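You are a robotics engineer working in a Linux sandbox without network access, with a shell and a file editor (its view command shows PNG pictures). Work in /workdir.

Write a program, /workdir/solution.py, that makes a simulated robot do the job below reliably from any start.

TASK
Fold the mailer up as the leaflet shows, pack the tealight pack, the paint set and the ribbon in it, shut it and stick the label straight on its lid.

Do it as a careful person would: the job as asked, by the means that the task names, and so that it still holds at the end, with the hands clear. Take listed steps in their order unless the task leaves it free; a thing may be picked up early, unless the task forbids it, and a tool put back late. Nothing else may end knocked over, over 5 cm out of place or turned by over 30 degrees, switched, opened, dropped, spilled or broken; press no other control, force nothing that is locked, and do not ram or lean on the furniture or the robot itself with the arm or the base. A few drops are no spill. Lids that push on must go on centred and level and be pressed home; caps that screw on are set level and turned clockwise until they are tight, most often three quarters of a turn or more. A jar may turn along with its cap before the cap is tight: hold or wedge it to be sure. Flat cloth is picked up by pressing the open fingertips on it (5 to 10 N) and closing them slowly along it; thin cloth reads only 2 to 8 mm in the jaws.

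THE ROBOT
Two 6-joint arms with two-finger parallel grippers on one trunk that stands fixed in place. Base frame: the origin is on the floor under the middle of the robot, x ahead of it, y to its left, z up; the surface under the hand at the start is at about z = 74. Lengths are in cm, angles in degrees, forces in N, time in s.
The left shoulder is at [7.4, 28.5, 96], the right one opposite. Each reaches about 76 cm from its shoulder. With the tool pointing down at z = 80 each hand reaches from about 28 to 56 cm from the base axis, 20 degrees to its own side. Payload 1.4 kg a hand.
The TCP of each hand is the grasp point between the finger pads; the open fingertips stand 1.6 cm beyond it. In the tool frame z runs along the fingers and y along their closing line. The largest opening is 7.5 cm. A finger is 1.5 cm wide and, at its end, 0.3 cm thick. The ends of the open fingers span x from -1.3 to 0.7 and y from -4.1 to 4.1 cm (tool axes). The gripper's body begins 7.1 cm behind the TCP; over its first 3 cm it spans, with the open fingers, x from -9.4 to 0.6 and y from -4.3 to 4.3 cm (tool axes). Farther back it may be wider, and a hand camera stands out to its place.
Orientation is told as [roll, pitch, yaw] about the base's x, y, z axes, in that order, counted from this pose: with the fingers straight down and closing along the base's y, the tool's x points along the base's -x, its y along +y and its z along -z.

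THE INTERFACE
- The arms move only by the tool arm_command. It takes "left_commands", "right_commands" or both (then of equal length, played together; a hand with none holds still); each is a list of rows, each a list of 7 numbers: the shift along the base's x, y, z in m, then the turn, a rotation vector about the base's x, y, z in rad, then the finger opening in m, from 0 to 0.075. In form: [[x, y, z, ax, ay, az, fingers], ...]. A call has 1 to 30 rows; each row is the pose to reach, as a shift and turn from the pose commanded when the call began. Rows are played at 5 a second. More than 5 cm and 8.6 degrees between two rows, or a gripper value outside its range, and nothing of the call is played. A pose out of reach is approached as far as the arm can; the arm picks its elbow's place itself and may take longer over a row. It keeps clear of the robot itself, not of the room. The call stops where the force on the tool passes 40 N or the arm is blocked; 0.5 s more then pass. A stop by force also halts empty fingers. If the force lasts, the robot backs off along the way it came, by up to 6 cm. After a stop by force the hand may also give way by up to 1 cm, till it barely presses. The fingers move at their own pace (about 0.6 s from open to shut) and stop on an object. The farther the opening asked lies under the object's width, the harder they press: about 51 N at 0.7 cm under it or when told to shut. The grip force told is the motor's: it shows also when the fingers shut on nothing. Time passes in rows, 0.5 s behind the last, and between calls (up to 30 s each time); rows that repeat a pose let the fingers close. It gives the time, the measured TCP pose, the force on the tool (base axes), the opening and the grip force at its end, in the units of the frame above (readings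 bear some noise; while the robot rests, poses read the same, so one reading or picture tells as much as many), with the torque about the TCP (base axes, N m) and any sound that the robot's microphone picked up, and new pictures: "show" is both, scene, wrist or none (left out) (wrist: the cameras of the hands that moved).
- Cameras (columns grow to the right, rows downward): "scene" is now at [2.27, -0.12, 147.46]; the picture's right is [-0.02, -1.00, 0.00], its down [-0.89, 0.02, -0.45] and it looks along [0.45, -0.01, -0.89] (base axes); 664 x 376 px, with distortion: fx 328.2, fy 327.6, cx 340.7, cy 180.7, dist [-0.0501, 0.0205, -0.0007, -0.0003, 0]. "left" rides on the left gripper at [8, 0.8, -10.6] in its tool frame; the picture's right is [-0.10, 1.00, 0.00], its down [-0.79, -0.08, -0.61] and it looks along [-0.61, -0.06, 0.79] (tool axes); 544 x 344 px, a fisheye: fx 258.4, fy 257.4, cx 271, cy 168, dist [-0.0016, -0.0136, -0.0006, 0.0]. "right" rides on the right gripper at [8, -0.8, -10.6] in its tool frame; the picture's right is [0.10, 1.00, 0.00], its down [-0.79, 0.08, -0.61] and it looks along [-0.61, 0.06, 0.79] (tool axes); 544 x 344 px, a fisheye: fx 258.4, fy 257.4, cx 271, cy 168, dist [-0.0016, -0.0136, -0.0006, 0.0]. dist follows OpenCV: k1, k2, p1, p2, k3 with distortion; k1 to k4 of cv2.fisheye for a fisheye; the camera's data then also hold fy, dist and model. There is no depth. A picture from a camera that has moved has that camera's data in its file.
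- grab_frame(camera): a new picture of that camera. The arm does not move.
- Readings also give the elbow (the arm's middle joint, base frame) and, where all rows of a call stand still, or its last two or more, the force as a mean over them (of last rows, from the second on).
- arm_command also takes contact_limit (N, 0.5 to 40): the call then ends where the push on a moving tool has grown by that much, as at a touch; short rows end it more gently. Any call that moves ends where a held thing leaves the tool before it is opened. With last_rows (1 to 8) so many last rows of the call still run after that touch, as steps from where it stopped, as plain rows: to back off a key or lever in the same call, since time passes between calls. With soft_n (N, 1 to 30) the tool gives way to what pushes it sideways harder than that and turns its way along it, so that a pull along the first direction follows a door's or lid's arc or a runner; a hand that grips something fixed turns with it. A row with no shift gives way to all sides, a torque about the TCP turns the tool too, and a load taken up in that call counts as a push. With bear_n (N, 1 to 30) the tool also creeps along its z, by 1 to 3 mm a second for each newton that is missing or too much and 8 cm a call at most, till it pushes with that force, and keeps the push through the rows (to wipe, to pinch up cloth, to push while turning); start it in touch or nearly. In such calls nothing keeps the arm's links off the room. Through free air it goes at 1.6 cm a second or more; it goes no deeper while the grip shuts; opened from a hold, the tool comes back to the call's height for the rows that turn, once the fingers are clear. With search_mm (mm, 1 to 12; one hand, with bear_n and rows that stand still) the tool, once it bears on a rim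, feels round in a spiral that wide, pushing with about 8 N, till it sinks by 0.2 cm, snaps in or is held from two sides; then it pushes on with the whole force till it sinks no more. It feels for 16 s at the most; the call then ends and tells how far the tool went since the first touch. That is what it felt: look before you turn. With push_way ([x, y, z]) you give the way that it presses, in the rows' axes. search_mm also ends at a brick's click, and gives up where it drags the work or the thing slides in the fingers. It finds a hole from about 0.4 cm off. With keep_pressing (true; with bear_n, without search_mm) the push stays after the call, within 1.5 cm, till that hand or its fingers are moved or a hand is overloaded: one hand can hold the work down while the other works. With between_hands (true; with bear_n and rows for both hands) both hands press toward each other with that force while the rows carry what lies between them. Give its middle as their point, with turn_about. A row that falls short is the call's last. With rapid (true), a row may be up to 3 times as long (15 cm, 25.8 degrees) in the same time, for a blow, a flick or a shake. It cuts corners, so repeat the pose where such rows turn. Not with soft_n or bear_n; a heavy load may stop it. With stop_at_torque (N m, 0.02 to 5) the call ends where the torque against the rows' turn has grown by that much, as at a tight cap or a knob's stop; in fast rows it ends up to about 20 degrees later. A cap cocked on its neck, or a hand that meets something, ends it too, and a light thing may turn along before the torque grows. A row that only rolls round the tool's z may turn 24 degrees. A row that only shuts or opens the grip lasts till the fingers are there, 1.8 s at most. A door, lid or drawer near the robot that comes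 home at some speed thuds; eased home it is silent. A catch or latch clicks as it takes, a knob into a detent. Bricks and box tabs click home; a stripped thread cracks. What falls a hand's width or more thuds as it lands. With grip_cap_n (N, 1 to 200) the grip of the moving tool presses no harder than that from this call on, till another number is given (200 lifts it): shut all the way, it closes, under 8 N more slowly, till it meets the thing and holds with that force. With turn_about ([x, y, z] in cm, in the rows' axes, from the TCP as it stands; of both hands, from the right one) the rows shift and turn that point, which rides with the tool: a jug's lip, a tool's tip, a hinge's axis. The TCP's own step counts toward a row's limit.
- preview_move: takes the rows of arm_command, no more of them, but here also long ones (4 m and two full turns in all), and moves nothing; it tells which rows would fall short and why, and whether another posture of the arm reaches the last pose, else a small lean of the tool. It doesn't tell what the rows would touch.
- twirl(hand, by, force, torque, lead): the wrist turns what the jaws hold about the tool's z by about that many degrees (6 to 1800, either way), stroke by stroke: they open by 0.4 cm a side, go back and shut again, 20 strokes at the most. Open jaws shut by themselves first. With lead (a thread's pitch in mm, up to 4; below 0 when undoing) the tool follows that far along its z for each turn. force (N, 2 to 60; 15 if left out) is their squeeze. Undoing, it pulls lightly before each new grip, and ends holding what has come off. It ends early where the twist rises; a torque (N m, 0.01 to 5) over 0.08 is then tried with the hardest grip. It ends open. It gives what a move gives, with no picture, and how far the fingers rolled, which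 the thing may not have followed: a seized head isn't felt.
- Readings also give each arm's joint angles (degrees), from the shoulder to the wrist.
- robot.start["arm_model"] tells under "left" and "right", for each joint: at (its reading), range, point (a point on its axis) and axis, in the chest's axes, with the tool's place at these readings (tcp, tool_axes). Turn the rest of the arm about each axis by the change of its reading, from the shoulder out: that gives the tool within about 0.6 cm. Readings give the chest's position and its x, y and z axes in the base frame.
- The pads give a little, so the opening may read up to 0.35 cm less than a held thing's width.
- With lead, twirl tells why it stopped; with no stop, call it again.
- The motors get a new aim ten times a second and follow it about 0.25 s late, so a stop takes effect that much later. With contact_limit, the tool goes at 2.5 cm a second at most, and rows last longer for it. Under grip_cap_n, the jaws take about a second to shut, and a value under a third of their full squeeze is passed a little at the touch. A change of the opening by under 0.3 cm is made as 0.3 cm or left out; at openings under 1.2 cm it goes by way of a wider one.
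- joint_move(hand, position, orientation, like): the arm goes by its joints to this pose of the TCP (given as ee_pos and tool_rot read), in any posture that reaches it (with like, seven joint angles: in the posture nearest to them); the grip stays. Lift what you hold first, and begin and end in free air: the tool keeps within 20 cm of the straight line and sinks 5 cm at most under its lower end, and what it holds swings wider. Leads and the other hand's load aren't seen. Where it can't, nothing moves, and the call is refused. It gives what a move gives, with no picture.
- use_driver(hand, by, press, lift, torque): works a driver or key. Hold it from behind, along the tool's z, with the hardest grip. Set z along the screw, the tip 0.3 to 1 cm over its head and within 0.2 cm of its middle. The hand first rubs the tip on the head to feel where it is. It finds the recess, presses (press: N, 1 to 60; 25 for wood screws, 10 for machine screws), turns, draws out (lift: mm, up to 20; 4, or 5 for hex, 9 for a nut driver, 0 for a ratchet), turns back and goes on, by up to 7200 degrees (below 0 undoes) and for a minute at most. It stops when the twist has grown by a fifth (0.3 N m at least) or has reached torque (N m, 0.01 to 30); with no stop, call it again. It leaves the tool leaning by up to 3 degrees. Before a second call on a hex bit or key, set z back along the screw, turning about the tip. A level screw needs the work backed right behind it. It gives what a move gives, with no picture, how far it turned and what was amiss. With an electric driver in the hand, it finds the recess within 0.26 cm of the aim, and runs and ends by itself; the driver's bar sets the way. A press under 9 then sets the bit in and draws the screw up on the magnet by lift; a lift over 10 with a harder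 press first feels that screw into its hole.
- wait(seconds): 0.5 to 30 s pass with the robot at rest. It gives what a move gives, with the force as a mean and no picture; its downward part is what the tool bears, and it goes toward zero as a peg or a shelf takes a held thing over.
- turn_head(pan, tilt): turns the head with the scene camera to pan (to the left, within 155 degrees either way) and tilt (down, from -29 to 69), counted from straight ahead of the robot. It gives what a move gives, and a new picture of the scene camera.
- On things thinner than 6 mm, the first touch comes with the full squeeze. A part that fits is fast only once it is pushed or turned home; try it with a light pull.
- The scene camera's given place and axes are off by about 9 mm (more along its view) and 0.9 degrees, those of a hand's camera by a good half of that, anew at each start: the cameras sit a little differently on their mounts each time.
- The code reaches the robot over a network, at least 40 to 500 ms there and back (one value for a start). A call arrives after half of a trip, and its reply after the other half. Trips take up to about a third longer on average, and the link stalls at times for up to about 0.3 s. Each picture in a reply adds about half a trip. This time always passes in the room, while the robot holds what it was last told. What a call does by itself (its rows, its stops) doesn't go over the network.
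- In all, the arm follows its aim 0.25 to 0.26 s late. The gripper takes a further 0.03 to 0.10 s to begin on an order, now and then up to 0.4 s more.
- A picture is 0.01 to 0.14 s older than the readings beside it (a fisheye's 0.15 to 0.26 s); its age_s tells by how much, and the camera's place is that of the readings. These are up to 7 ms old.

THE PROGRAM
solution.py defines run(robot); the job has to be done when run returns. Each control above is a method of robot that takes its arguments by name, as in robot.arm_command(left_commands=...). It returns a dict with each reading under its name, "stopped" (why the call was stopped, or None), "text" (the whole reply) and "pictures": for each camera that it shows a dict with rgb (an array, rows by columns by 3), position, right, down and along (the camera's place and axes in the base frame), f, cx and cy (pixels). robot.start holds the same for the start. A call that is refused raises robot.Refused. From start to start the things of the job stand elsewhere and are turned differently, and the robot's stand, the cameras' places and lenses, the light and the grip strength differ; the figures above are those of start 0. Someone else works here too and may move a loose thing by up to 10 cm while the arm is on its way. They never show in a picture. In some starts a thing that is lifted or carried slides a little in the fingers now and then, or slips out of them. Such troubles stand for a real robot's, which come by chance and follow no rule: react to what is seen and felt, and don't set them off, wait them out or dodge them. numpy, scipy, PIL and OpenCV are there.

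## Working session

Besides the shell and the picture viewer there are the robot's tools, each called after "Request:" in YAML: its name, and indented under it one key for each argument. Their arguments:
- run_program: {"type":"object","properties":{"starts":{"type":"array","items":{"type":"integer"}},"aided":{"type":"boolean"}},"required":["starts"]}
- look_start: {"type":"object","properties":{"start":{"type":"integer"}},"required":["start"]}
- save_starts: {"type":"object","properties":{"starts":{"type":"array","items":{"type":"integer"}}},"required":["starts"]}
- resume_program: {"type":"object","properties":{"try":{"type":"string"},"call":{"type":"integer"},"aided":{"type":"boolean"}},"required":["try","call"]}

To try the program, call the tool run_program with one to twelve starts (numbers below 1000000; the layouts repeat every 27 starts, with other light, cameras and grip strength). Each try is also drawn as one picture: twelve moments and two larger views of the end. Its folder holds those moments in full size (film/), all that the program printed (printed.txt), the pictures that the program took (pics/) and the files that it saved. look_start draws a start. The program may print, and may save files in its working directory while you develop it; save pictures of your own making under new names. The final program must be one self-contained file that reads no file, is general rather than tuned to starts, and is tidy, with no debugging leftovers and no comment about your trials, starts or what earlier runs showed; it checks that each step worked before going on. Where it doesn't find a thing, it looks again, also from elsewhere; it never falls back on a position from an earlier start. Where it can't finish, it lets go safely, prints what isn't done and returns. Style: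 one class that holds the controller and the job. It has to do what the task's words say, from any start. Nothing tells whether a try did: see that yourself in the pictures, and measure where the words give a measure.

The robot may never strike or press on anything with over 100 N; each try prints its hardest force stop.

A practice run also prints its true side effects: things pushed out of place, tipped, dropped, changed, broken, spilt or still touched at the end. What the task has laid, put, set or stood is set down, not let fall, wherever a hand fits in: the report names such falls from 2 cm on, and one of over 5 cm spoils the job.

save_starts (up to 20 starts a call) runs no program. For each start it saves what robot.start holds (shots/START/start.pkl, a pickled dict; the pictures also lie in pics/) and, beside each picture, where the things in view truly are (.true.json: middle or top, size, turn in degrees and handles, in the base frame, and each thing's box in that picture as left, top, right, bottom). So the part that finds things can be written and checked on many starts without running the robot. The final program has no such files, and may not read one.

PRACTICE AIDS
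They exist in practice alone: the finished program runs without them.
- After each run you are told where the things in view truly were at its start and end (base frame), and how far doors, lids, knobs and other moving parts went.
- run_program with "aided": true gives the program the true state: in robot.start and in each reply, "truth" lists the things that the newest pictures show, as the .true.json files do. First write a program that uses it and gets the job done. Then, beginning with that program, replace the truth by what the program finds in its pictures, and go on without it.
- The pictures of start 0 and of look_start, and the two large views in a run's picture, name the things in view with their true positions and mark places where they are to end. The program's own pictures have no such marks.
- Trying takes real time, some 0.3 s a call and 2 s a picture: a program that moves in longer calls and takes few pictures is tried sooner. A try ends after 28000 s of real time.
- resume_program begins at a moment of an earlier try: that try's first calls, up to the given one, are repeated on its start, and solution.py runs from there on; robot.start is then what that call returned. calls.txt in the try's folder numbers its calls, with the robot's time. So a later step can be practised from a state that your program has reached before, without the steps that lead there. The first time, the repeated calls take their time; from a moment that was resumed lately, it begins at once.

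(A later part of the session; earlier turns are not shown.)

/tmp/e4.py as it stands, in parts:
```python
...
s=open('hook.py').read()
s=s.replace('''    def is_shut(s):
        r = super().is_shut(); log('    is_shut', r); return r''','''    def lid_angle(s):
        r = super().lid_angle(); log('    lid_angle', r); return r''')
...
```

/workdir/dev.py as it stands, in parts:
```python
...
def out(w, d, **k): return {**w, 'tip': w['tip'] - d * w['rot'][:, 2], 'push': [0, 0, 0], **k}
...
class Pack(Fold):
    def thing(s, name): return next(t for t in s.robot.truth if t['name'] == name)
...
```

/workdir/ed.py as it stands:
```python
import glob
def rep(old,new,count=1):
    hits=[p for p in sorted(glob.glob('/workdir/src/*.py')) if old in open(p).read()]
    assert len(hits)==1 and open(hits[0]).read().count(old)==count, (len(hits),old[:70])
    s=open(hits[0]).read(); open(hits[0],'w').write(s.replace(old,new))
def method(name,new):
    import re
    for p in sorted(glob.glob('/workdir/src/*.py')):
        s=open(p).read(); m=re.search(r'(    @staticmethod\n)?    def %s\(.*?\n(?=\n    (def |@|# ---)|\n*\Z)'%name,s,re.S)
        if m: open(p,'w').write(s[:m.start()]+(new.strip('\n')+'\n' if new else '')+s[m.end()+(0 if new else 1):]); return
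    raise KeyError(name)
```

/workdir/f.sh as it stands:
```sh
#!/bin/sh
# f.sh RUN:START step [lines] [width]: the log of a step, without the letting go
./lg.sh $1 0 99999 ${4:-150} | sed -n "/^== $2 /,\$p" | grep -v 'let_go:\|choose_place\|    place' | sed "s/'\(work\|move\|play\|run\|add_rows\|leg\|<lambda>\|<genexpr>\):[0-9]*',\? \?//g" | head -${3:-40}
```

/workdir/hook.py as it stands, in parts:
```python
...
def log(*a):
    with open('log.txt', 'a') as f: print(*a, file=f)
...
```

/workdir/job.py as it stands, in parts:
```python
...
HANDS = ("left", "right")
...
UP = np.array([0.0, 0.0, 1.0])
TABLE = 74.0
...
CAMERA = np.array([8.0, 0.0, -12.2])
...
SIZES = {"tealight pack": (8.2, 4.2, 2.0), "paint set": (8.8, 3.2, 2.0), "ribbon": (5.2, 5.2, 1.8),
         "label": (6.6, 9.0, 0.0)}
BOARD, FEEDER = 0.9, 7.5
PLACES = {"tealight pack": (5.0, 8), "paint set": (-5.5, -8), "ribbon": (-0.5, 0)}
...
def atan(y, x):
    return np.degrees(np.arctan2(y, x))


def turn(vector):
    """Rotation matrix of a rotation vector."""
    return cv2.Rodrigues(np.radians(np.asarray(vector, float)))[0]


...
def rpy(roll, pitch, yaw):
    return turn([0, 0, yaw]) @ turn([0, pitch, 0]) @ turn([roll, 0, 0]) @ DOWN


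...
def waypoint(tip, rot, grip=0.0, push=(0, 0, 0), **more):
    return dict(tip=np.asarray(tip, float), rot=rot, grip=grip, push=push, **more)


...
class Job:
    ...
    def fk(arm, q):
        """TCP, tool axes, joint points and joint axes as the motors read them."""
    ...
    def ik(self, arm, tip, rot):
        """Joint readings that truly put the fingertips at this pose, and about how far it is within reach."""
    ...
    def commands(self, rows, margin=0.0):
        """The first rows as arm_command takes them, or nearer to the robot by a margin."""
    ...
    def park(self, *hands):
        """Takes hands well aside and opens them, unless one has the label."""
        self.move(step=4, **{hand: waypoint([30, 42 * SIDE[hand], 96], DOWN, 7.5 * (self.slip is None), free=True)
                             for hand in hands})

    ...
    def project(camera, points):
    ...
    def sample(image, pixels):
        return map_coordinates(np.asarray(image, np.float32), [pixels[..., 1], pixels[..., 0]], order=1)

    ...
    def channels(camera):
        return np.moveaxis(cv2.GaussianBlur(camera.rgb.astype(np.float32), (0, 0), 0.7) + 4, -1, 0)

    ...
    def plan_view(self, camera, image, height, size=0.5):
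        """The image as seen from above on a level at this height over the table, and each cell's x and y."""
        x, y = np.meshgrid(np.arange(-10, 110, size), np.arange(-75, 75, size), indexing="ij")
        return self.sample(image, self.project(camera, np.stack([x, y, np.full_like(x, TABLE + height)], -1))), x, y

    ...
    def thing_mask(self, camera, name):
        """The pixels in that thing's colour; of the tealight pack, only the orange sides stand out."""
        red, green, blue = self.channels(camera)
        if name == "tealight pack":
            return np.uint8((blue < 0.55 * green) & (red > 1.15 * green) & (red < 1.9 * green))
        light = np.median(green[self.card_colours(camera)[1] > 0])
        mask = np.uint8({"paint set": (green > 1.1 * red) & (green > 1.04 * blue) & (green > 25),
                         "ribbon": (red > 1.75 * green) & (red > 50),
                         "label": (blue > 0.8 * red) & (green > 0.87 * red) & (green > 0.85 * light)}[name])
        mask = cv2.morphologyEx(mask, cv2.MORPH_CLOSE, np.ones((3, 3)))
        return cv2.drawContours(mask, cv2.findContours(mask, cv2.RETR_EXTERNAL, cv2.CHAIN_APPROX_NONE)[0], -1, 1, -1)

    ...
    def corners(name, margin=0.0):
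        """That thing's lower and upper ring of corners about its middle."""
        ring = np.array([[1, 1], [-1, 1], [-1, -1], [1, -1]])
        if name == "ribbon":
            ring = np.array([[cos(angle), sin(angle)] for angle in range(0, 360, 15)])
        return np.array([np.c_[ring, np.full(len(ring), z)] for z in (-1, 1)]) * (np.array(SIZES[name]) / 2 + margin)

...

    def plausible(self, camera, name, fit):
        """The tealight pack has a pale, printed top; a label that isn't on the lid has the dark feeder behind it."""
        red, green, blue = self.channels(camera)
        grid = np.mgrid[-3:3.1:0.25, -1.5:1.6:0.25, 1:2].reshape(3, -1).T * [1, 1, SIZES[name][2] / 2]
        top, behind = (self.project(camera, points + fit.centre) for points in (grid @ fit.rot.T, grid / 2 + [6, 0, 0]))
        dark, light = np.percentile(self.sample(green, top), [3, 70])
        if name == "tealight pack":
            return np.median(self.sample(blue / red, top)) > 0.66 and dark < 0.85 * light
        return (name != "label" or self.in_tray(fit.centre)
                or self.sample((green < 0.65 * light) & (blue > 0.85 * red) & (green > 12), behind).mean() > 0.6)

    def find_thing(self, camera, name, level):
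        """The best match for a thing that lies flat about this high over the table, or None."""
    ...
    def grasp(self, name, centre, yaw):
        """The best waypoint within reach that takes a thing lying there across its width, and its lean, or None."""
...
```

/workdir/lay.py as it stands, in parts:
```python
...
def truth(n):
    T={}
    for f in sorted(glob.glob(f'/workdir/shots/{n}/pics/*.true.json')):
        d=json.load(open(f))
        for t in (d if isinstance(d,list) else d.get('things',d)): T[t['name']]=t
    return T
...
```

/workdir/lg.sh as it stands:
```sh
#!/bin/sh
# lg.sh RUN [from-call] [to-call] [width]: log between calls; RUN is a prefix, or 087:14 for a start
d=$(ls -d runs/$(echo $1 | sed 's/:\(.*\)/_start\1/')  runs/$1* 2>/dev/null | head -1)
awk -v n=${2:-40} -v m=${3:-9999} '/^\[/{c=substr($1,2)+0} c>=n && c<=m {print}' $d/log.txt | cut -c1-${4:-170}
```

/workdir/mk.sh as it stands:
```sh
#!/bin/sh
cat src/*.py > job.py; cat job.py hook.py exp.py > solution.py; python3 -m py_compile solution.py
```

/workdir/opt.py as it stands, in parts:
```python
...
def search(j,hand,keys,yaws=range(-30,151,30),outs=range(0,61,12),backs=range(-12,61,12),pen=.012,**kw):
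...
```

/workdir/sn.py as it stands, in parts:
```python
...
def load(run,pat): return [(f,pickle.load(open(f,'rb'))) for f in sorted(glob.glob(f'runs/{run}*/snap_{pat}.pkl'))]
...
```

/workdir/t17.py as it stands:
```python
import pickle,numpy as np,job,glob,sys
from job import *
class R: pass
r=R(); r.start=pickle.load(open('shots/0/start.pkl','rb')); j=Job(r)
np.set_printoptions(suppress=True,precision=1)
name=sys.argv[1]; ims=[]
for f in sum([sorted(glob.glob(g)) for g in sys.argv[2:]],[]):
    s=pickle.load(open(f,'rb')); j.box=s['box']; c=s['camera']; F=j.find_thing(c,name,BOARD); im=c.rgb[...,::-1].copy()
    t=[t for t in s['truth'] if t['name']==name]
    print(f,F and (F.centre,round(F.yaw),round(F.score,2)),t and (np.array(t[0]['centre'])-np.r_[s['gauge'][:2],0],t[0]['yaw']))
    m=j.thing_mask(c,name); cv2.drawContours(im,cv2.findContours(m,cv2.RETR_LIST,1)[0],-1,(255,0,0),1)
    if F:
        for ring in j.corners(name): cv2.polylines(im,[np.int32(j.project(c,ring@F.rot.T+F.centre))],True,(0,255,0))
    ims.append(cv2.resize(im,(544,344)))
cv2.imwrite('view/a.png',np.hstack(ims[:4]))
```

```bash
cd /workdir && python3 t17.py 'tealight pack' 'runs/110_start76/snap_532_seek*' 'runs/110_start76/snap_559_seek*' 'runs/110_start76/snap_586_seek*'
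```

```text
runs/110_start76/snap_532_seek_right.pkl (array([ 65.5, -33. ,  75.9]), 85, np.float64(0.77)) (array([ 64.9, -32.6,  75.9]), 85.0)
runs/110_start76/snap_559_seek_right.pkl (array([ 67.5, -31.9,  75.9]), 85, np.float64(0.74)) (array([ 61.6, -32.4,  77. ]), 85.0)
runs/110_start76/snap_586_seek_right.pkl None (array([ 51.9, -32.2,  75.9]), 89.0)
```

View /workdir/view/a.png

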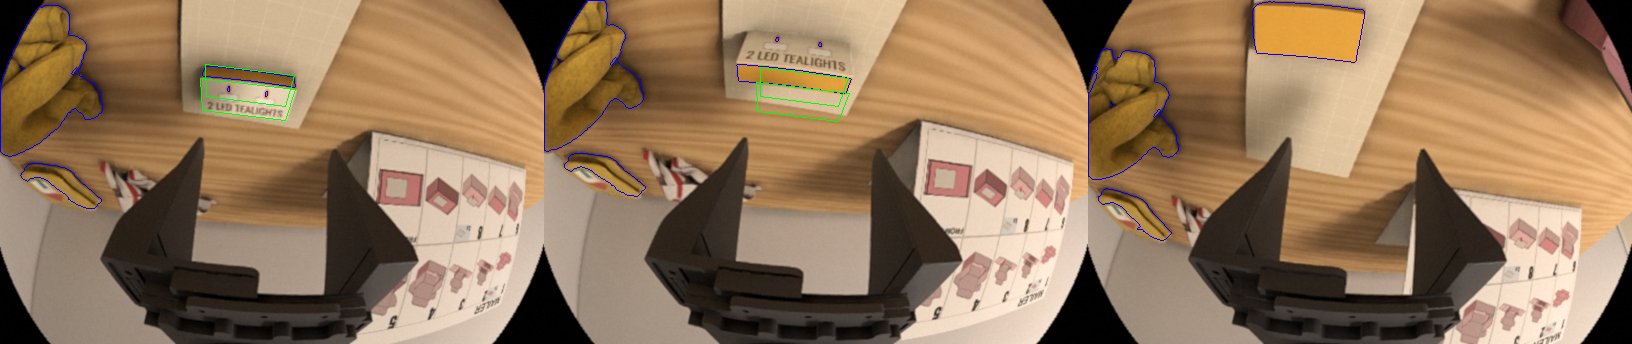

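```bash
cd /workdir && cat > t14.py <<'E'
import pickle,numpy as np,job
from job import *
from lay import truth
class R: pass
r=R(); r.start=pickle.load(open('shots/0/start.pkl','rb')); j=Job(r)
A=j.arms['right']
for back in range(30,66,5):
    o=[]
    for roll in (0,180):
        best=None
        for d in np.arange(40,80,.5):
            q,m=j.ik(A,np.array([6+d,-30,75.5]),rpy(0,-back,0)@turn([0,0,roll]))
            if m>0.3: best=d,q.round()
        o.append(best)
    print(back,o)
print(A.limits.tolist())
for n in range(27):
    T=truth(n); out=[]
    for k in PLACES:
        t=T[k]; c=np.array(t['centre']); yaw=(t['yaw']+90)%180-90
        g=j.grasp(k,c,yaw); d=np.hypot(c[0]-6,c[1]+30)
        if not g: out.append(f"{k[:3]} {c[:2].round()} d{d:.0f} yaw{yaw:.0f} ahead{atan(c[1]+30,c[0]-6):.0f}")
    if out: print(n,' | '.join(out))
E
python3 t14.py
```

```text
30 [(np.float64(62.0), array([ 0., 78., 29., 43., 90., -0.])), None]
35 [(np.float64(64.0), array([ 0., 78., 32., 35., 90., -0.])), None]
40 [(np.float64(66.0), array([ 0., 79., 32., 29., 90.,  0.])), None]
45 [(np.float64(68.0), array([ 0., 80., 32., 23., 90.,  0.])), None]
50 [(np.float64(70.0), array([ 0., 84., 28., 18., 90., -0.])), None]
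55 [(np.float64(71.5), array([ 0., 84., 30., 10., 90., -0.])), None]
60 [(np.float64(73.0), array([ 0., 87., 29.,  4., 90., -0.])), None]
65 [(np.float64(74.0), array([ 0., 87., 32., -5., 90., -0.])), None]
[[-148.0, 173.0], [-88.0, 118.0], [2.0, 175.0], [-88.0, 88.0], [2.0, 178.0], [-118.0, 118.0]]
13 rib [ 74. -43.] d69 yaw55 ahead-11
16 tea [ 30. -48.] d30 yaw-9 ahead-37 | pai [ 32. -39.] d27 yaw-16 ahead-20
22 tea [ 65. -32.] d59 yaw87 ahead-2
```

```bash
cd /workdir && cat > exp.py <<'E'
def run(robot):
    j = Job(robot); j.park(*HANDS); a = j.arms['right']
    for back in (10, 22):
      for yaw in (-30, 0, 30):
        log('back', back, 'yaw', yaw)
        for y in (-56, -48, -40, -32, -24):
            o = []
            for x in (23, 26, 29, 32, 35):
                g = waypoint([x, y, 75.5], rpy(0, -back, yaw), 5.6)
                q, m = j.ik(a, g['tip'], g['rot']); tcp, rot = j.fk(a, q)[:2]
                t = robot.preview_move(**j.commands({'right': [(tcp + 8 * UP, rot, 5.6), (tcp, rot, 5.6)]}))['text']
                f = re.search(r'would fall short: row ([\d, ]+)(.*)', t)
                o.append('%s(%.0f,c%.0f)' % ('ok' if not f else 'B' if 'body' in f[2] else 'X', m, (g['tip'] + g['rot'] @ CAMERA)[0]))
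                if f and 'body' not in f[2]: last = t
            log(y, *o)
    log(last)
E
./mk.sh
```

```text
(no output)
```

Request:
run_program:
  starts: [16]
  aided: true

```text
start 16: the program crashed; ended at 43 s after 152 calls; force stops 0; side effects: none; picture: runs/111_start16/film.png
truly, at the start (base frame, cm): mailer middle [33.9, -1.7, 74.1], turned -78.0 degrees; tealight pack middle [29.7, -47.9, 75.9], turned -9.0 degrees; mailer inside top [34.3, -1.7, 74.3], turned -78.0 degrees; paint set middle [31.5, -39.1, 75.9], turned -16.0 degrees; ribbon middle [33.3, -30.3, 75.8], turned -12.0 degrees; label middle [39.2, 37.9, 81.5], turned -86.0 degrees; mailer front wall middle [25.3, -3.5, 74.1], turned to 0.0 degrees (shut 90.0, open 0.0); mailer left front ear middle [23.0, 8.2, 74.1], turned to -0.0 degrees (shut 90.0, open 0.0); mailer left outer wall middle [31.3, 11.0, 74.1], turned to -0.0 degrees (shut 90.0, open 0.0); mailer left wall top middle [30.6, 14.4, 74.1], turned to 0.0 degrees (shut 90.0, open 0.0); mailer back wall middle [42.6, 0.0, 74.1], turned to -0.0 degrees (shut 90.0, open 0.0); mailer left back ear middle [40.0, 11.8, 74.1], turned to 0.0 degrees (shut 90.0, open 0.0); mailer left inner wall middle [29.9, 17.7, 74.1], turned to 0.0 degrees (shut 90.0, open 0.0); mailer right front ear middle [27.9, -15.3, 74.1], turned to -0.0 degrees (shut 90.0, open 0.0); mailer right outer wall middle [36.6, -14.5, 74.1], turned to -0.0 degrees (shut 90.0, open 0.0); mailer right inner wall middle [38.0, -21.2, 74.1], turned to 0.0 degrees (shut 90.0, open 0.0)
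truly, at the end (base frame, cm): mailer middle [33.9, -1.7, 74.1], turned -78.0 degrees; tealight pack middle [29.7, -47.9, 75.9], turned -9.0 degrees; mailer inside top [34.3, -1.7, 74.3], turned -78.0 degrees; paint set middle [31.5, -39.1, 75.9], turned -16.0 degrees; ribbon middle [33.3, -30.3, 75.8], turned -12.0 degrees; label middle [39.2, 37.9, 81.5], turned -86.0 degrees; project board middle [31.5, -39.1, 74.4], turned -12.0 degrees; label feeder middle [44.2, 38.2, 77.7], turned -86.0 degrees; mailer right inner wall middle [38.0, -21.2, 74.1], turned to 0.0 degrees (shut 90.0, open 0.0); mailer left inner wall middle [29.9, 17.7, 74.1], turned to 0.0 degrees (shut 90.0, open 0.0); mailer right wall top middle [37.3, -17.9, 74.1], turned to 0.0 degrees (shut 90.0, open 0.0); mailer right front ear middle [27.9, -15.3, 74.1], turned to -0.0 degrees (shut 90.0, open 0.0); mailer left wall top middle [30.6, 14.4, 74.1], turned to 0.0 degrees (shut 90.0, open 0.0); yellow t-shirt middle [56.7, -57.9, 77.4], its own corners (two of the hem, then the upper outer ends) [[66.4, -54.7, 74.3], [57.1, -54.4, 74.1], [49.8, -50.7, 74.4], [60.1, -67.5, 74.1]], the middle of its top edge [47.2, -62.0, 75.1], 23% lying open; mailer right outer wall middle [36.6, -14.5, 74.1], turned to -0.0 degrees (shut 90.0, open 0.0); mailer left outer wall middle [31.3, 11.0, 74.1], turned to -0.0 degrees (shut 90.0, open 0.0)
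truly, parts that move: mailer front wall turns from 90 (shut) to 0 (open) degrees: 0 at the start, 0 to 0 on the way, 0 at the end; mailer left front ear turns from 90 (shut) to 0 (open) degrees: -0 at the start, -0 to -0 on the way, -0 at the end; mailer left outer wall turns from 90 (shut) to 0 (open) degrees: -0 at the start, -0 to -0 on the way, -0 at the end; mailer left wall top turns from 90 (shut) to 0 (open) degrees: 0 at the start, 0 to 0 on the way, 0 at the end; mailer back wall turns from 90 (shut) to 0 (open) degrees: -0 at the start, -0 to -0 on the way, -0 at the end; mailer left back ear turns from 90 (shut) to 0 (open) degrees: 0 at the start, 0 to 0 on the way, 0 at the end; mailer left inner wall turns from 90 (shut) to 0 (open) degrees: 0 at the start, 0 to 0 on the way, 0 at the end; mailer right front ear turns from 90 (shut) to 0 (open) degrees: -0 at the start, -0 to -0 on the way, -0 at the end
Traceback (most recent call last):
  File "solution.py", line 1838, in run
    log(last)
        ^^^^
UnboundLocalError: cannot access local variable 'last' where it is not associated with a value
```

```bash
cd /workdir && cat runs/111_start16/log.txt; ./f.sh 110:70 front 46 170 | grep -v 'fit 2 moved.*{}'
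```

```text
back 10 yaw -30
-56 ok(13,c14) ok(14,c17) ok(15,c20) ok(15,c23) ok(14,c26)
-48 ok(9,c14) ok(10,c17) ok(11,c20) ok(13,c23) ok(15,c26)
-40 ok(6,c14) ok(7,c17) ok(9,c20) ok(11,c23) ok(12,c26)
-32 B(4,c14) ok(6,c17) ok(8,c20) ok(10,c23) ok(11,c26)
-24 ok(5,c14) ok(6,c17) ok(8,c20) ok(10,c23) ok(12,c26)
back 10 yaw 0
-56 ok(13,c13) ok(14,c16) ok(15,c19) ok(15,c22) ok(14,c25)
-48 ok(9,c13) ok(10,c16) ok(11,c19) ok(13,c22) ok(15,c25)
-40 ok(6,c13) ok(7,c16) ok(9,c19) ok(11,c22) ok(12,c25)
-32 B(4,c13) ok(6,c16) ok(8,c19) ok(10,c22) ok(11,c25)
-24 B(5,c13) ok(6,c16) ok(8,c19) ok(10,c22) ok(12,c25)
back 10 yaw 30
-56 ok(8,c14) ok(9,c17) ok(10,c20) ok(11,c23) ok(12,c26)
-48 ok(9,c14) ok(10,c17) ok(12,c20) ok(13,c23) ok(15,c26)
-40 ok(6,c14) ok(7,c17) ok(9,c20) ok(11,c23) ok(12,c26)
-32 ok(4,c14) ok(6,c17) ok(8,c20) ok(10,c23) ok(11,c26)
-24 ok(5,c14) ok(6,c17) ok(8,c20) ok(10,c23) ok(12,c26)
back 22 yaw -30
-56 ok(10,c13) ok(11,c16) ok(12,c19) ok(13,c22) ok(14,c25)
-48 B(6,c13) B(7,c16) B(8,c19) ok(10,c22) ok(11,c25)
-40 B(3,c13) B(4,c16) B(6,c19) ok(7,c22) ok(9,c25)
-32 B(2,c13) B(3,c16) B(5,c19) ok(7,c22) ok(8,c25)
-24 B(3,c13) B(4,c16) B(6,c19) ok(8,c22) ok(9,c25)
back 22 yaw 0
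-56 ok(11,c11) ok(12,c14) ok(13,c17) ok(14,c20) ok(15,c23)
-48 ok(7,c11) ok(8,c14) ok(9,c17) ok(10,c20) ok(12,c23)
-40 B(3,c11) B(4,c14) B(6,c17) ok(7,c20) ok(9,c23)
-32 B(1,c11) B(3,c14) B(5,c17) ok(6,c20) ok(8,c23)
-24 B(2,c11) B(3,c14) B(5,c17) ok(7,c20) ok(8,c23)
back 22 yaw 30
-56 ok(6,c13) ok(8,c16) ok(9,c19) ok(10,c22) ok(11,c25)
-48 ok(8,c13) ok(9,c16) ok(10,c19) ok(12,c22) ok(13,c25)
-40 ok(4,c13) ok(6,c16) ok(7,c19) ok(9,c22) ok(10,c25)
-32 B(2,c13) B(4,c16) B(5,c19) ok(7,c22) ok(9,c25)
-24 B(2,c13) B(3,c16) B(5,c19) ok(7,c22) ok(8,c25)
== front call 57 t=77 cpu=7 [34.02 -1.5  12.02] 
    fit 2 moved [ 0.   -0.    0.01] err [ 0.   -0.01  0.02] {'front': 0} 290 0
[68] slide_blank:925   | d[0.0,0.0,-0] L[1.0,-0.4,8.4]F[0,-1,0]g7.5/0
[71] slide_blank:926   | d[-0.0,0.0,0] L[0.6,0.2,0.6]F[-2,2,12]g7.5/0
[73] slide_blank:933   | d[1.6,-0.2,-2] L[3.0,-0.7,0.7]F[-5,2,10]g7.5/0
[76] slide_blank:933   | d[2.2,-0.4,-1] L[4.4,-1.2,0.7]F[-5,1,8]g7.5/0
[79] slide_blank:936   | d[-0.2,0.0,0] L[1.2,-0.5,8.6]F[0,1,-1]g7.5/0
[81] slide_blank:937   | d[-0.2,0.0,0] L[1.0,28.3,17.1]F[1,0,1]g0.0/42
[84] fold_front:1069   | d[0.0,-0.0,-0] L[1.0,28.2,17.1]F[1,0,0]g0.0/42 R[-6.1,-27.3,17.0]F[1,0,1]g0.0/42
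[86] lift_front_edge:978   | d[0.0,-0.0,-0] L[-8.9,3.5,7.0]F[0,0,0]g7.5/0
    fit 2 moved [ 0.   -0.01  0.01] err [-0.03  0.04  0.01] {'front': 0} 241 0
[89] lift_front_edge:979   | d[0.0,-0.0,-0] L[-8.9,3.5,1.6]F[0,1,0]g7.5/0
[98] lift_front_edge:981   | d[0.0,-0.0,-0] L[-9.4,3.9,0.1]F[1,1,20]g7.4/0 PV1:left : row 11, 12 (row 11:  the robot's body
[101] lift_front_edge:982   | d[-0.1,-0.0,-0] L[-9.2,4.1,0.1]F[-1,0,21]g6.9/0 PV1:left : row 1, 2, 3, 4, 5, 6 (row 1:  the robot's body
[103] lift_front_edge:984   | d[-0.1,-0.0,-0] L[-9.4,4.2,-0.1]F[0,0,26]g6.6/12
[107] lift_front_edge:985  F=52 | d[0.0,-0.0,-0] L[-7.0,3.9,2.5]F[-3,-1,24]g5.9/11
[109] lift_front_edge:988  F=26 | d[0.0,-0.0,-0] L[-7.5,3.8,3.4]F[0,0,11]g7.4/0
[111] lift_front_edge:989   | d[0.2,-0.0,-0] L[-7.6,3.4,7.3]F[1,0,0]g7.5/0
    fit 2 moved [ 0.16  0.03 -0.26] err [-0.07  0.07 -0.25] {'front': 26} 207 1
[118] bend_front:1020  F=19 | d[0.4,-0.1,0] L[-6.6,3.5,3.7]F[-1,0,2]g5.3/0 PV4:left : row 13, 14, 15 (row 13:  the robot's body
[120] bend_front:1022   | d[0.4,-0.1,0] L[-8.4,4.5,2.4]F[0,0,0]g0.0/42
[122] release_front:1057   | d[0.3,-0.1,1] L[-7.7,4.1,3.1]F[1,1,0]g3.2/0
[124] release_front:1058   | d[0.3,-0.1,1] L[-9.0,3.9,12.8]F[0,0,-1]g3.2/0
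[126] fold_front:1072   | d[0.3,-0.1,1] L[0.8,28.3,17.1]F[0,0,0]g0.0/42
    fit 2 moved [ 0.2  -0.05  0.54] err [-0.07  0.02 -0.28] {'front': 20} 278 0
[133] fold_front:1069   | d[0.1,-0.0,0] L[1.0,28.5,17.2]F[1,1,0]g0.0/42 R[-6.7,-27.4,17.0]F[0,0,0]g0.0/40
[139] bend_front:1020  F=16 | d[1.2,-0.3,1] L[-6.3,3.3,3.8]F[-1,1,2]g5.4/0 PV4:left : row 16, 17, 18, 19, 20, 21 (row 16:  the robot's body
[142] bend_front:1022  F=21 | d[0.7,-0.3,1] L[-8.0,4.1,2.5]F[1,-1,0]g0.0/39 PV1:left : row 3, 4, 5, 6, 7, 8, 9, 10 (row 3:  the robot's body
[144] release_front:1057  F=18 | d[0.5,-0.3,1] L[-7.7,3.7,3.2]F[2,0,0]g3.2/0
[146] release_front:1058  F=20 | d[0.5,-0.3,1] L[-9.0,4.1,12.7]F[0,0,0]g3.2/0
[148] fold_front:1072   | d[0.5,-0.3,1] L[0.8,28.3,17.0]F[0,-1,0]g0.0/43
    fit 2 moved [ 0.46 -0.25  1.48] err [-0.02  0.08  0.05] {'front': 20} 263 0
[155] fold_front:1069   | d[0.0,-0.1,-0] L[1.7,28.3,17.3]F[0,0,0]g0.0/43 R[-7.6,-27.1,17.0]F[2,0,0]g0.0/42
[161] bend_front:1020  F=13 | d[0.5,-0.2,-0] L[-7.0,3.3,3.5]F[-1,1,2]g5.4/0 PV4:left : row 16, 17 (row 16:  the robot's body
[163] bend_front:1022  F=20 | d[0.3,-0.1,-0] L[-8.5,4.1,2.4]F[0,0,0]g0.0/42
[165] release_front:1057  F=18 | d[0.1,-0.1,1] L[-7.8,3.7,3.1]F[0,0,-1]g3.2/0
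[167] release_front:1058  F=20 | d[0.1,-0.1,1] L[-9.0,4.1,12.8]F[0,0,0]g3.2/0
[169] fold_front:1072   | d[0.1,-0.1,1] L[1.5,28.1,16.9]F[0,0,0]g0.0/42
TROUBLE ['fold_front:1076'] RuntimeError("the front wall's edge can't be lifted")
    relocated [38.45 -2.26 10.  ] {'front': 20}
    fit 2 moved [-0.01  0.   -0.02] err [-0.08  0.05 -0.26] {'front': 20} 264 0
[198] fold_front:1069   | d[0.1,-0.0,0] L[2.0,28.4,17.4]F[2,0,1]g0.0/43 R[-7.8,-27.0,17.0]F[1,0,1]g0.0/43
[203] bend_front:1020  F=12 | d[0.8,-0.2,-0] L[-7.0,3.2,3.5]F[-2,1,3]g5.4/0 PV3:left : row 16, 17, 18, 19, 20, 21 (row 16:  the robot's body
[205] bend_front:1022  F=20 | d[0.4,-0.1,1] L[-8.4,4.1,2.3]F[0,0,-1]g0.0/42
```

```bash
cd /workdir && cat > e1.py <<'E'
from ed import *
rep('''        """The pixels in that thing's colour; of the tealight pack, only the orange sides stand out."""''',
    '''        """The pixels in that thing's colour; of the tealight pack, the orange sides and bottom."""''')
rep('''            if name == "tealight pack":
                cv2.fillConvexPoly(drawn, thing[1], -1, shift=4)
''','')
method('plausible','''
    def find_pale_top(self, camera, height):
        """Finds the tealight pack by its printed top, which is paler at all four edges than what lies beside it."""
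        name, (red, green, blue) = "tealight pack", self.channels(camera)
        plan, x, y = self.plan_view(camera, np.log(blue), height + SIZES[name][2] / 2, 0.2)
        orange, fits = self.thing_mask(camera, name), []
        for yaw in range(-90, 90, 3):
            spin = cv2.getRotationMatrix2D((plan.shape[1] / 2, plan.shape[0] / 2), -yaw, 1)
            turned, edges = cv2.warpAffine(plan, spin, plan.shape[::-1]), []
            for axis, length in enumerate([(17, 1), (1, 37)]):
                drop = cv2.blur(np.clip(np.roll(turned, 2, axis) - np.roll(turned, -2, axis), -0.15, 0.15), length)
                edges += [side * np.roll(drop, -side * int(SIZES[name][axis] / 0.4), axis) / 0.15 for side in (1, -1)]
            score = (np.min(edges, 0) + np.mean(edges, 0)) / 2
            for row, column in np.argwhere((score > 0.6) & (score == cv2.dilate(score, np.ones((15, 15))))):
                column, row = cv2.invertAffineTransform(spin) @ [column, row, 1]
                fits.append(SimpleNamespace(centre=np.array([x[0, 0] + row / 5, y[0, 0] + column / 5, TABLE + height]),
                                            rot=turn([0, 0, yaw]), score=self.sample(score, spin @ [[column], [row], [1]] @ [[1]] @ np.eye(1)) if 0 else 0))
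        return fits
''')
E
cat > t20.py <<'E'
import pickle,numpy as np,job,glob,sys,re,time
from job import *
class R: pass
r=R(); r.start=pickle.load(open('shots/0/start.pkl','rb')); j=Job(r)
np.set_printoptions(suppress=True,precision=2,linewidth=160)
def tops(self,camera,height):
    name, (red, green, blue) = "tealight pack", self.channels(camera)
    plan, x, y = self.plan_view(camera, np.log(blue), height + SIZES[name][2] / 2, 0.2)
    fits=[]
    for yaw in range(-90, 90, 3):
        spin = cv2.getRotationMatrix2D((plan.shape[1] / 2, plan.shape[0] / 2), -yaw, 1)
        turned, edges = cv2.warpAffine(plan, spin, plan.shape[::-1]), []
        for axis, length in enumerate([(17, 1), (1, 37)]):
            drop = cv2.blur(np.clip(np.roll(turned, 2, axis) - np.roll(turned, -2, axis), -0.15, 0.15), length)
            edges += [side * np.roll(drop, -side * int(SIZES[name][axis] / 0.4), axis) / 0.15 for side in (1, -1)]
        score = cv2.GaussianBlur(np.min(edges, 0),(0,0),1)
        for row, column in np.argwhere((score > 0.25) & (score == cv2.dilate(score, np.ones((15, 15))))):
            b, a = cv2.invertAffineTransform(spin) @ [column, row, 1] / 5
            fits.append(SimpleNamespace(centre=np.array([x[0, 0] + a, y[0, 0] + b, TABLE + height]), yaw=yaw, rot=turn([0, 0, yaw]), score=score[row, column]))
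    return fits
def feats(c,f):
    red,green,blue=j.channels(c); o=j.thing_mask(c,'tealight pack')
    grid = np.mgrid[-3:3.1:0.25, -1.5:1.6:0.25, 1:2].reshape(3, -1).T
    top=j.project(c,grid@f.rot.T+f.centre); dark, light = np.percentile(j.sample(green, top), [3, 70])
    m=np.zeros(o.shape,np.uint8); cv2.fillConvexPoly(m,cv2.convexHull(np.int32(j.project(c,np.vstack(j.corners('tealight pack',.1))@f.rot.T+f.centre))),1)
    return np.array([f.score,np.median(j.sample(blue / red, top)),dark/light,(m*o).sum()/max(m.sum(),1)])
seen={}
for f in sorted(glob.glob('runs/1[01]*/snap_*_seek_*.pkl')+glob.glob('runs/1[01]*/snap_*_pick_*.pkl'),reverse=True):
    key=(re.search(r'start(\d+)',f)[1],f.split('_')[-1],f.split('_')[-2])
    if 'left' in f: continue
    s=pickle.load(open(f,'rb')); c=s['camera']; t=[t for t in s['truth'] if t['name']=='tealight pack']
    if not t or t[0]['tilt']>5 or abs(t[0]['centre'][2]-75.9)>.3: continue
    seen[key]=seen.get(key,0)+1
    if seen[key]>(6 if key[0]=='73' and 'right' in f else 1): continue
    ce=np.array(t[0]['centre'])-np.r_[s['gauge'][:2],0]; t0=time.time()
    F=[x for x in tops(j,c,1.9) if 20<x.centre[0]<80 and -66<x.centre[1]<10]
    good=max([x for x in F if np.linalg.norm(x.centre-ce)<2.5],key=lambda x:x.score,default=None); bad=max([x for x in F if np.linalg.norm(x.centre-ce)>=2.5],key=lambda x:x.score,default=None)
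    print(key[0],key[2],key[1][:2],good and ((good.centre-ce)[:2],(good.yaw-t[0]['yaw']+90)%180-90,feats(c,good)) or j.project(c,ce).round(),'|',bad and (bad.centre[:2].round(),feats(c,bad)))
print(time.time()-t0)
E
python3 t20.py | sed 's/array//g; s/np.float64//g'
```

```text
80 pick ri (([-0.56,  1.42]), 45.0, ([0.4 , 0.81, 0.67, 0.15])) | (([ 43., -42.]), ([0.5 , 0.77, 0.39, 0.  ]))
80 seek ri (([ 0.7 , -0.45]), 0.0, ([0.5 , 0.82, 0.66, 0.1 ])) | (([ 58., -57.]), ([0.53, 0.52, 0.9 , 0.  ]))
80 seek sc [562. 165.] | (([79.,  1.]), ([0.53, 0.91, 0.85, 0.  ]))
76 seek ri (([1.27, 1.8 ]), -31.0, ([0.46, 0.76, 0.72, 0.15])) | (([ 62., -44.]), ([0.45, 0.46, 0.8 , 0.  ]))
76 seek sc (([ 0.14, -0.16]), -1.0, ([0.7 , 0.81, 0.79, 0.09])) | (([39.,  4.]), ([0.7 , 0.74, 0.75, 0.  ]))
76 pick ri (([ 0.74, -0.22]), -1.0, ([0.81, 0.78, 0.82, 0.42])) | (([ 64., -37.]), ([0.58, 0.68, 0.27, 0.18]))
73 seek ri [108. -59.] | (([42., -7.]), ([0.47, 0.76, 0.03, 0.  ]))
73 seek ri (([-0.  , -0.18]), -1.0, ([0.66, 0.85, 0.58, 0.07])) | (([ 52., -52.]), ([0.62, 0.52, 0.76, 0.08]))
73 seek ri (([0.06, 0.09]), -1.0, ([0.76, 0.8 , 0.66, 0.11])) | (([ 78., -23.]), ([0.71, 0.95, 0.49, 0.  ]))
73 seek ri (([ 0.82, -1.47]), -7.0, ([0.33, 0.86, 0.44, 0.01])) | (([ 76., -20.]), ([0.55, 0.86, 0.79, 0.  ]))
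73 seek ri [ 152. -166.] | (([ 77., -28.]), ([0.49, 0.84, 0.87, 0.  ]))
73 seek ri [  70. -139.] | (([ 64., -32.]), ([0.58, 0.54, 0.63, 0.  ]))
73 seek sc (([-0.19,  0.33]), 2.0, ([0.87, 0.82, 0.75, 0.05])) | (([ 65., -23.]), ([0.61, 0.87, 0.95, 0.  ]))
67 pick ri (([ 0.2 , -0.04]), -1.0, ([0.55, 0.81, 0.6 , 0.18])) | (([33.,  8.]), ([0.6 , 0.64, 0.38, 0.  ]))
67 seek ri (([ 0.36, -0.15]), -1.0, ([0.63, 0.8 , 0.66, 0.17])) | (([ 70., -39.]), ([0.5 , 0.73, 0.56, 0.01]))
67 seek sc (([0.18, 0.32]), 2.0, ([0.8 , 0.81, 0.82, 0.03])) | (([ 67., -42.]), ([0.6 , 0.76, 0.76, 0.  ]))
64 pick ri (([ 0.95, -0.08]), 4.0, ([0.4 , 0.92, 0.61, 0.17])) | (([ 34., -35.]), ([0.51, 0.86, 0.14, 0.  ]))
64 seek ri (([1.61, 0.19]), 19.0, ([0.47, 0.91, 0.7 , 0.09])) | (([40., -8.]), ([0.55, 0.83, 0.02, 0.  ]))
64 seek sc (([0.79, 0.29]), 1.0, ([0.66, 0.87, 0.79, 0.01])) | (([ 41., -42.]), ([0.52, 0.83, 0.74, 0.  ]))
63 pick ri (([ 0.69, -0.1 ]), 1.0, ([0.52, 0.83, 0.72, 0.19])) | (([ 52., -34.]), ([0.49, 0.77, 0.6 , 0.  ]))
63 seek ri (([0.03, 2.44]), -26.0, ([0.45, 0.86, 0.75, 0.12])) | (([ 73., -45.]), ([0.45, 0.51, 0.82, 0.4 ]))
63 seek sc (([0.44, 0.39]), -2.0, ([0.68, 0.85, 0.79, 0.02])) | (([ 57., -32.]), ([0.6 , 0.8 , 0.77, 0.  ]))
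56 pick ri (([-0.16,  0.35]), 3.0, ([0.56, 0.85, 0.61, 0.16])) | (([ 51., -35.]), ([0.52, 0.54, 0.03, 0.  ]))
56 seek ri (([ 0.05, -0.06]), 0.0, ([0.68, 0.86, 0.62, 0.16])) | (([ 52., -43.]), ([0.64, 0.79, 0.87, 0.  ]))
56 seek sc (([0.37, 0.26]), 0.0, ([0.86, 0.86, 0.79, 0.01])) | (([ 47., -48.]), ([0.56, 0.81, 0.75, 0.  ]))
22 pick ri (([ 0.12, -0.62]), 18.0, ([0.42, 0.89, 0.5 , 0.27])) | (([ 79., -46.]), ([0.38, 0.59, 0.74, 0.  ]))
22 seek ri (([0.09, 2.46]), 33.0, ([0.46, 0.85, 0.53, 0.13])) | (([ 59., -46.]), ([0.58, 0.56, 0.58, 0.13]))
22 seek sc (([ 0.24, -0.3 ]), -3.0, ([0.74, 0.91, 0.79, 0.06])) | (([39.,  4.]), ([0.78, 0.83, 0.75, 0.  ]))
7 pick ri (([ 0.59, -0.07]), -2.0, ([0.28, 0.86, 0.67, 0.16])) | (([ 44., -39.]), ([0.55, 0.81, 0.57, 0.  ]))
7 seek ri (([ 0.48, -1.96]), 76.0, ([0.27, 0.86, 0.02, 0.15])) | (([ 58., -37.]), ([0.52, 0.84, 0.02, 0.17]))
7 seek sc (([0.34, 0.07]), -2.0, ([0.66, 0.84, 0.78, 0.02])) | (([ 49., -33.]), ([0.51, 0.8 , 0.59, 0.  ]))
25 pick ri (([0.31, 0.  ]), -1.0, ([0.78, 0.87, 0.71, 0.18])) | (([ 41., -39.]), ([0.5 , 0.55, 0.89, 0.  ]))
25 seek ri (([0.51, 0.2 ]), -1.0, ([0.66, 0.83, 0.71, 0.24])) | (([ 80., -12.]), ([0.58, 0.84, 0.25, 0.  ]))
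25 seek sc (([0.51, 0.  ]), -1.0, ([0.75, 0.84, 0.78, 0.04])) | (([ 42., -19.]), ([0.56, 0.56, 0.8 , 0.  ]))
10 pick ri (([0.61, 0.1 ]), -2.0, ([0.41, 0.8 , 0.62, 0.18])) | (([ 35., -41.]), ([0.51, 0.75, 0.57, 0.01]))
10 seek ri (([0.98, 0.41]), 1.0, ([0.49, 0.8 , 0.72, 0.24])) | (([38., -7.]), ([0.57, 0.72, 0.58, 0.  ]))
10 seek sc (([0.78, 0.41]), 1.0, ([0.56, 0.85, 0.77, 0.01])) | (([ 40., -42.]), ([0.54, 0.81, 0.75, 0.  ]))
14 pick ri (([-0.45,  0.3 ]), 1.0, ([0.67, 0.9 , 0.74, 0.17])) | (([ 41., -33.]), ([0.61, 0.81, 0.19, 0.  ]))
14 seek ri (([-0.26,  0.26]), 1.0, ([0.7 , 0.88, 0.71, 0.12])) | (([40., -2.]), ([0.67, 0.78, 0.4 , 0.  ]))
14 seek sc (([-0.27,  0.18]), -2.0, ([0.81, 0.85, 0.73, 0.  ])) | (([ 45., -23.]), ([0.56, 0.79, 0.9 , 0.  ]))
0.9352850914001465
```

```bash
cd /workdir && cat > t21.py <<'E'
import pickle,numpy as np,job,glob,sys,re,time
from job import *
class R: pass
r=R(); r.start=pickle.load(open('shots/0/start.pkl','rb'))
class J(Job):
    def fit_thing(s,c,name,*a):
        f=super().fit_thing(c,name,*a); s.all.append(f); f.ok=s.plausible(c,name,f); return f
j=J(r)
np.set_printoptions(suppress=True,precision=1,linewidth=160)
seen={}
for f in sorted(glob.glob('runs/1[01]*/snap_*_seek_*.pkl')+glob.glob('runs/1[01]*/snap_*_pick_*.pkl')):
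    key=(re.search(r'start(\d+)',f)[1],f.split('_')[-1],f.split('_')[-2])
    if 'left' in f: continue
    s=pickle.load(open(f,'rb')); c=s['camera']; t=[t for t in s['truth'] if t['name']=='tealight pack']
    if not t or t[0]['tilt']>5 or abs(t[0]['centre'][2]-75.9)>.3: continue
    seen[key]=seen.get(key,0)+1
    if seen[key]>(9 if key[0]=='73' and 'right' in f else 1): continue
    ce=np.array(t[0]['centre'])-np.r_[s['gauge'][:2],0]; j.all=[]; j.box=s['box']; j.find_thing(c,'tealight pack',BOARD); F=j.all
    good=max([x for x in F if np.linalg.norm(x.centre-ce)<2.5],key=lambda x:x.score,default=None); bad=max([x for x in F if np.linalg.norm(x.centre-ce)>=2.5 and x.ok],key=lambda x:x.score,default=None)
    print(key[0],key[2],key[1][:2],good and '%s %.0f s%.2f %s'%((good.centre-ce)[:2],(atan(good.rot[1,0],good.rot[0,0])-t[0]['yaw']+90)%180-90,good.score,good.ok) or j.project(c,ce).round(),'|',bad and '%s %.2f'%(bad.centre[:2].round(),bad.score))
E
python3 t21.py
```

```text
14 seek sc [426. 228.] | None
14 seek ri [316.  64.] | None
14 pick ri [-0.4  0.9] 1 s0.92 True | None
10 seek sc [500. 175.] | [ 51. -67.] 0.50
10 seek ri [504. -23.] | None
10 pick ri [0.4 0.1] -1 s0.79 True | None
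22 seek sc [-0.1 -0.6] -7 s0.18 True | None
22 seek ri [ 0.3 -0.3] -0 s0.74 True | None
25 seek sc [ 0.1 -0.3] -4 s0.18 True | None
25 seek ri [0.5 0.1] 1 s0.70 True | None
25 pick ri [ 0.4 -0. ] -2 s0.88 True | None
7 seek sc [467. 140.] | [ 50. -67.] 0.63
7 seek ri [534.  47.] | [ 59. -37.] 0.54
7 pick ri [0.6 0.1] 0 s0.76 True | None
22 pick ri [ 0.5 -0.2] -2 s0.85 True | None
56 seek sc [488. 197.] | None
56 seek ri [270.  48.] | [ 74. -64.] 0.23
56 pick ri [0.2 0.1] 3 s0.75 True | None
63 seek sc [445. 121.] | None
63 seek ri [ 0.4 -0. ] -0 s0.68 True | None
63 pick ri [ 0.4 -0.2] -0 s0.79 True | None
64 seek sc [466. 177.] | [ 51. -65.] 0.46
64 seek ri [485. -11.] | [ 50. -41.] 0.24
64 pick ri [ 0.7 -0. ] -1 s0.78 True | None
67 seek sc [428. 145.] | None
67 seek ri [330.  40.] | None
67 pick ri [ 0.4 -0.1] -0 s0.89 True | None
73 seek sc [-0.1  0.3] -1 s0.40 True | [ 50. -64.] 0.53
73 seek ri [ 300. -149.] | None
73 seek ri [183.  76.] | None
73 seek ri [118.   2.] | None
73 seek ri [ 49. -18.] | None
73 seek ri [  69. -139.] | None
73 seek ri [ 151. -165.] | None
73 seek ri [219.  18.] | None
73 seek ri [-0.  0.] -0 s0.71 True | None
73 seek ri [-0.9  1.7] -89 s0.30 True | None
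76 seek sc [-0.1 -0.5] 2 s0.27 True | None
76 seek ri [ 0.5 -0.3] -0 s0.76 True | None
76 pick ri [0.4 0. ] 0 s0.85 True | None
80 seek sc [0.9 0.7] 0 s0.31 True | None
80 seek ri [ 0.7 -0.2] -2 s0.47 True | None
80 pick ri [ 0.9 -0.2] -0 s0.86 True | None
```

```bash
cd /workdir && cat > t20.py <<'E'
import pickle,numpy as np,job,glob,sys,re,time
from job import *
class R: pass
r=R(); r.start=pickle.load(open('shots/0/start.pkl','rb')); j=Job(r)
np.set_printoptions(suppress=True,precision=2,linewidth=160)
K=float(sys.argv[1])
def tops(self,camera,height):
    name, (red, green, blue) = "tealight pack", self.channels(camera)
    plan, x, y = self.plan_view(camera, np.log(blue)+K*np.log(blue/red), height + SIZES[name][2] / 2, 0.2)
    plan=cv2.GaussianBlur(cv2.morphologyEx(plan,cv2.MORPH_CLOSE,np.ones((3,3))),(0,0),1)
    fits=[]
    for level in np.arange(3.8,5.6,0.025):
        for contour in cv2.findContours(np.uint8(plan>level),cv2.RETR_LIST,cv2.CHAIN_APPROX_SIMPLE)[0]:
            if 500<cv2.contourArea(contour)<1100 and cv2.contourArea(contour,True)<0:
                (b,a),(w,h),ang=cv2.minAreaRect(contour)
                yaw=-ang if h>w else 90-ang
                L,W=max(w,h)/5+.2,min(w,h)/5+.2
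                score=min(L/8.2,8.2/L)*min(W/4.2,4.2/W)*cv2.contourArea(cv2.convexHull(contour))/(w*h)*(cv2.contourArea(contour)/(w*h))**.5
                fits.append(SimpleNamespace(centre=np.array([x[0, 0] + a/5, y[0, 0] + b/5, TABLE + height]), yaw=yaw, rot=turn([0, 0, yaw]), score=score))
    return fits
def feats(c,f):
    red,green,blue=j.channels(c); o=j.thing_mask(c,'tealight pack')
    grid = np.mgrid[-3:3.1:0.25, -1.5:1.6:0.25, 1:2].reshape(3, -1).T
    top=j.project(c,grid@f.rot.T+f.centre); dark, light = np.percentile(j.sample(green, top), [3, 70])
    return '%.2f %.2f %.2f'%(f.score,np.median(j.sample(blue / red, top)),dark/light)
seen={}
for f in sorted(glob.glob('runs/1[01]*/snap_*_seek_*.pkl')+glob.glob('runs/1[01]*/snap_*_pick_*.pkl'),reverse=True):
    key=(re.search(r'start(\d+)',f)[1],f.split('_')[-1],f.split('_')[-2])
    if 'left' in f: continue
    s=pickle.load(open(f,'rb')); c=s['camera']; t=[t for t in s['truth'] if t['name']=='tealight pack']
    if not t or t[0]['tilt']>5 or abs(t[0]['centre'][2]-75.9)>.3: continue
    ce=np.array(t[0]['centre'])-np.r_[s['gauge'][:2],0]; t0=time.time()
    if j.project(c,ce)[1]<20: continue
    seen[key]=seen.get(key,0)+1
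    if seen[key]>1: continue
    F=[x for x in tops(j,c,1.9) if 20<x.centre[0]<80 and -66<x.centre[1]<10]
    good=max([x for x in F if np.linalg.norm(x.centre-ce)<2.5],key=lambda x:x.score,default=None); bad=max([x for x in F if np.linalg.norm(x.centre-ce)>=2.5],key=lambda x:x.score,default=None)
    print(key[0],key[2][0]+key[1][:1],good and '%.1f,%.1f %.0f: %s'%(*(good.centre-ce)[:2],(good.yaw-t[0]['yaw']+90)%180-90,feats(c,good)) or '-','|',bad and bad.score>.6 and '%.0f,%.0f %s'%(*bad.centre[:2],feats(c,bad)) or '')
E
python3 t20.py 0 > /tmp/a; python3 t20.py 2 | cut -d' ' -f3- > /tmp/b; paste /tmp/a /tmp/b | column -t -s$'\t'
```

```text
bash: column: command not found
```

```bash
paste -d'#' /tmp/a /tmp/b
```

```text
80 pr 1.1,0.1 -3: 0.64 0.82 0.50 | #1.1,0.1 -2: 0.69 0.82 0.50 | 
80 sr 0.8,-0.4 0: 0.72 0.82 0.65 | 31,-65 0.66 0.85 0.93#0.9,-0.5 -0: 0.70 0.82 0.66 | 
80 ss - | 38,-6 0.71 0.79 0.97#- | 
76 sr 0.9,1.1 -4: 0.65 0.76 0.70 | #0.9,0.7 -3: 0.67 0.76 0.66 | 
76 ss -0.1,-0.1 -3: 0.74 0.82 0.79 | 39,3 0.72 0.74 0.74#-0.0,-0.2 -2: 0.82 0.82 0.78 | 39,3 0.62 0.74 0.85
76 pr 0.6,-0.0 0: 0.76 0.78 0.83 | #0.6,-0.0 0: 0.76 0.78 0.83 | 
73 sr 0.2,-0.2 2: 0.74 0.85 0.59 | #0.2,-0.1 1: 0.77 0.85 0.59 | 
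73 ss 0.0,0.3 0: 0.87 0.83 0.75 | 38,-6 0.69 0.74 0.97#-0.0,0.3 1: 0.90 0.82 0.76 | 77,-26 0.65 0.88 0.98
67 pr 0.6,0.6 -2: 0.68 0.82 0.69 | #0.4,-0.0 2: 0.71 0.82 0.63 | 
67 sr 0.5,-0.1 1: 0.81 0.80 0.64 | #0.5,-0.1 1: 0.87 0.80 0.65 | 
67 ss 0.6,0.2 4: 0.72 0.81 0.85 | #0.5,0.3 -0: 0.77 0.81 0.83 | 
64 pr 0.8,-0.1 1: 0.95 0.92 0.60 | #0.8,-0.1 1: 0.95 0.92 0.60 | 
64 sr 1.0,0.9 1: 0.72 0.93 0.69 | #1.1,0.5 1: 0.78 0.92 0.69 | 
64 ss 0.7,0.2 1: 0.85 0.87 0.79 | 38,-6 0.78 0.78 0.98#0.8,0.1 -1: 0.88 0.87 0.79 | 72,-14 0.68 0.91 0.97
63 pr 0.7,-0.1 -0: 0.82 0.83 0.71 | #0.7,-0.2 0: 0.83 0.83 0.72 | 
63 sr 0.4,0.2 0: 0.86 0.87 0.73 | #0.5,0.1 1: 0.86 0.87 0.74 | 
63 ss 0.2,0.3 -2: 0.80 0.85 0.79 | 39,-2 0.73 0.77 0.98#0.2,0.3 -1: 0.85 0.85 0.80 | 
56 pr -0.0,0.4 2: 0.73 0.85 0.62 | #-0.1,0.4 -0: 0.77 0.85 0.63 | 
56 sr 0.3,0.5 -2: 0.68 0.86 0.64 | #0.3,0.2 1: 0.71 0.86 0.64 | 
56 ss 0.5,0.1 0: 0.82 0.86 0.79 | 38,-6 0.71 0.77 0.97#0.5,0.1 0: 0.83 0.86 0.79 | 
22 pr 0.7,0.1 -1: 0.54 0.89 0.48 | #0.7,-0.3 -1: 0.65 0.89 0.48 | 
22 sr - | #- | 
22 ss -0.1,-0.3 -2: 0.85 0.91 0.79 | 58,-43 0.71 0.59 0.93#0.1,-0.5 -1: 0.83 0.91 0.78 | 
7 pr 0.5,-0.2 -1: 0.87 0.86 0.65 | #0.5,-0.2 -0: 0.85 0.86 0.67 | 
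7 sr - | 54,-49 0.67 0.56 0.89#- | 
7 ss 0.3,0.0 -1: 0.89 0.84 0.79 | 38,-6 0.70 0.76 0.98#0.3,-0.0 0: 0.86 0.84 0.78 | 
25 pr 0.3,-0.1 -1: 0.93 0.87 0.70 | #0.3,-0.1 -1: 0.93 0.87 0.70 | 
25 sr 0.4,0.1 -1: 0.87 0.83 0.71 | #0.4,0.2 -1: 0.82 0.83 0.70 | 
25 ss 0.3,0.0 -1: 0.91 0.85 0.78 | 38,-3 0.65 0.76 0.97#0.3,0.0 -1: 0.87 0.85 0.78 | 
10 pr 0.5,0.2 1: 0.88 0.80 0.63 | #0.5,0.0 1: 0.92 0.80 0.63 | 
10 sr 0.9,0.3 1: 0.86 0.80 0.72 | #0.9,0.3 1: 0.84 0.80 0.72 | 
10 ss 0.7,0.3 1: 0.86 0.85 0.79 | 38,-6 0.65 0.77 0.96#0.6,0.2 1: 0.86 0.85 0.77 | 
14 pr -0.5,0.3 -1: 0.90 0.90 0.73 | #-0.5,0.3 -1: 0.88 0.90 0.73 | 
14 sr -0.3,0.3 -1: 0.85 0.88 0.71 | 52,-34 0.63 0.56 0.92#-0.3,0.3 -1: 0.84 0.88 0.71 | 
14 ss -0.1,0.3 -0: 0.84 0.85 0.73 | 39,-2 0.66 0.75 0.97#-0.1,0.1 -0: 0.81 0.85 0.72 | 
```

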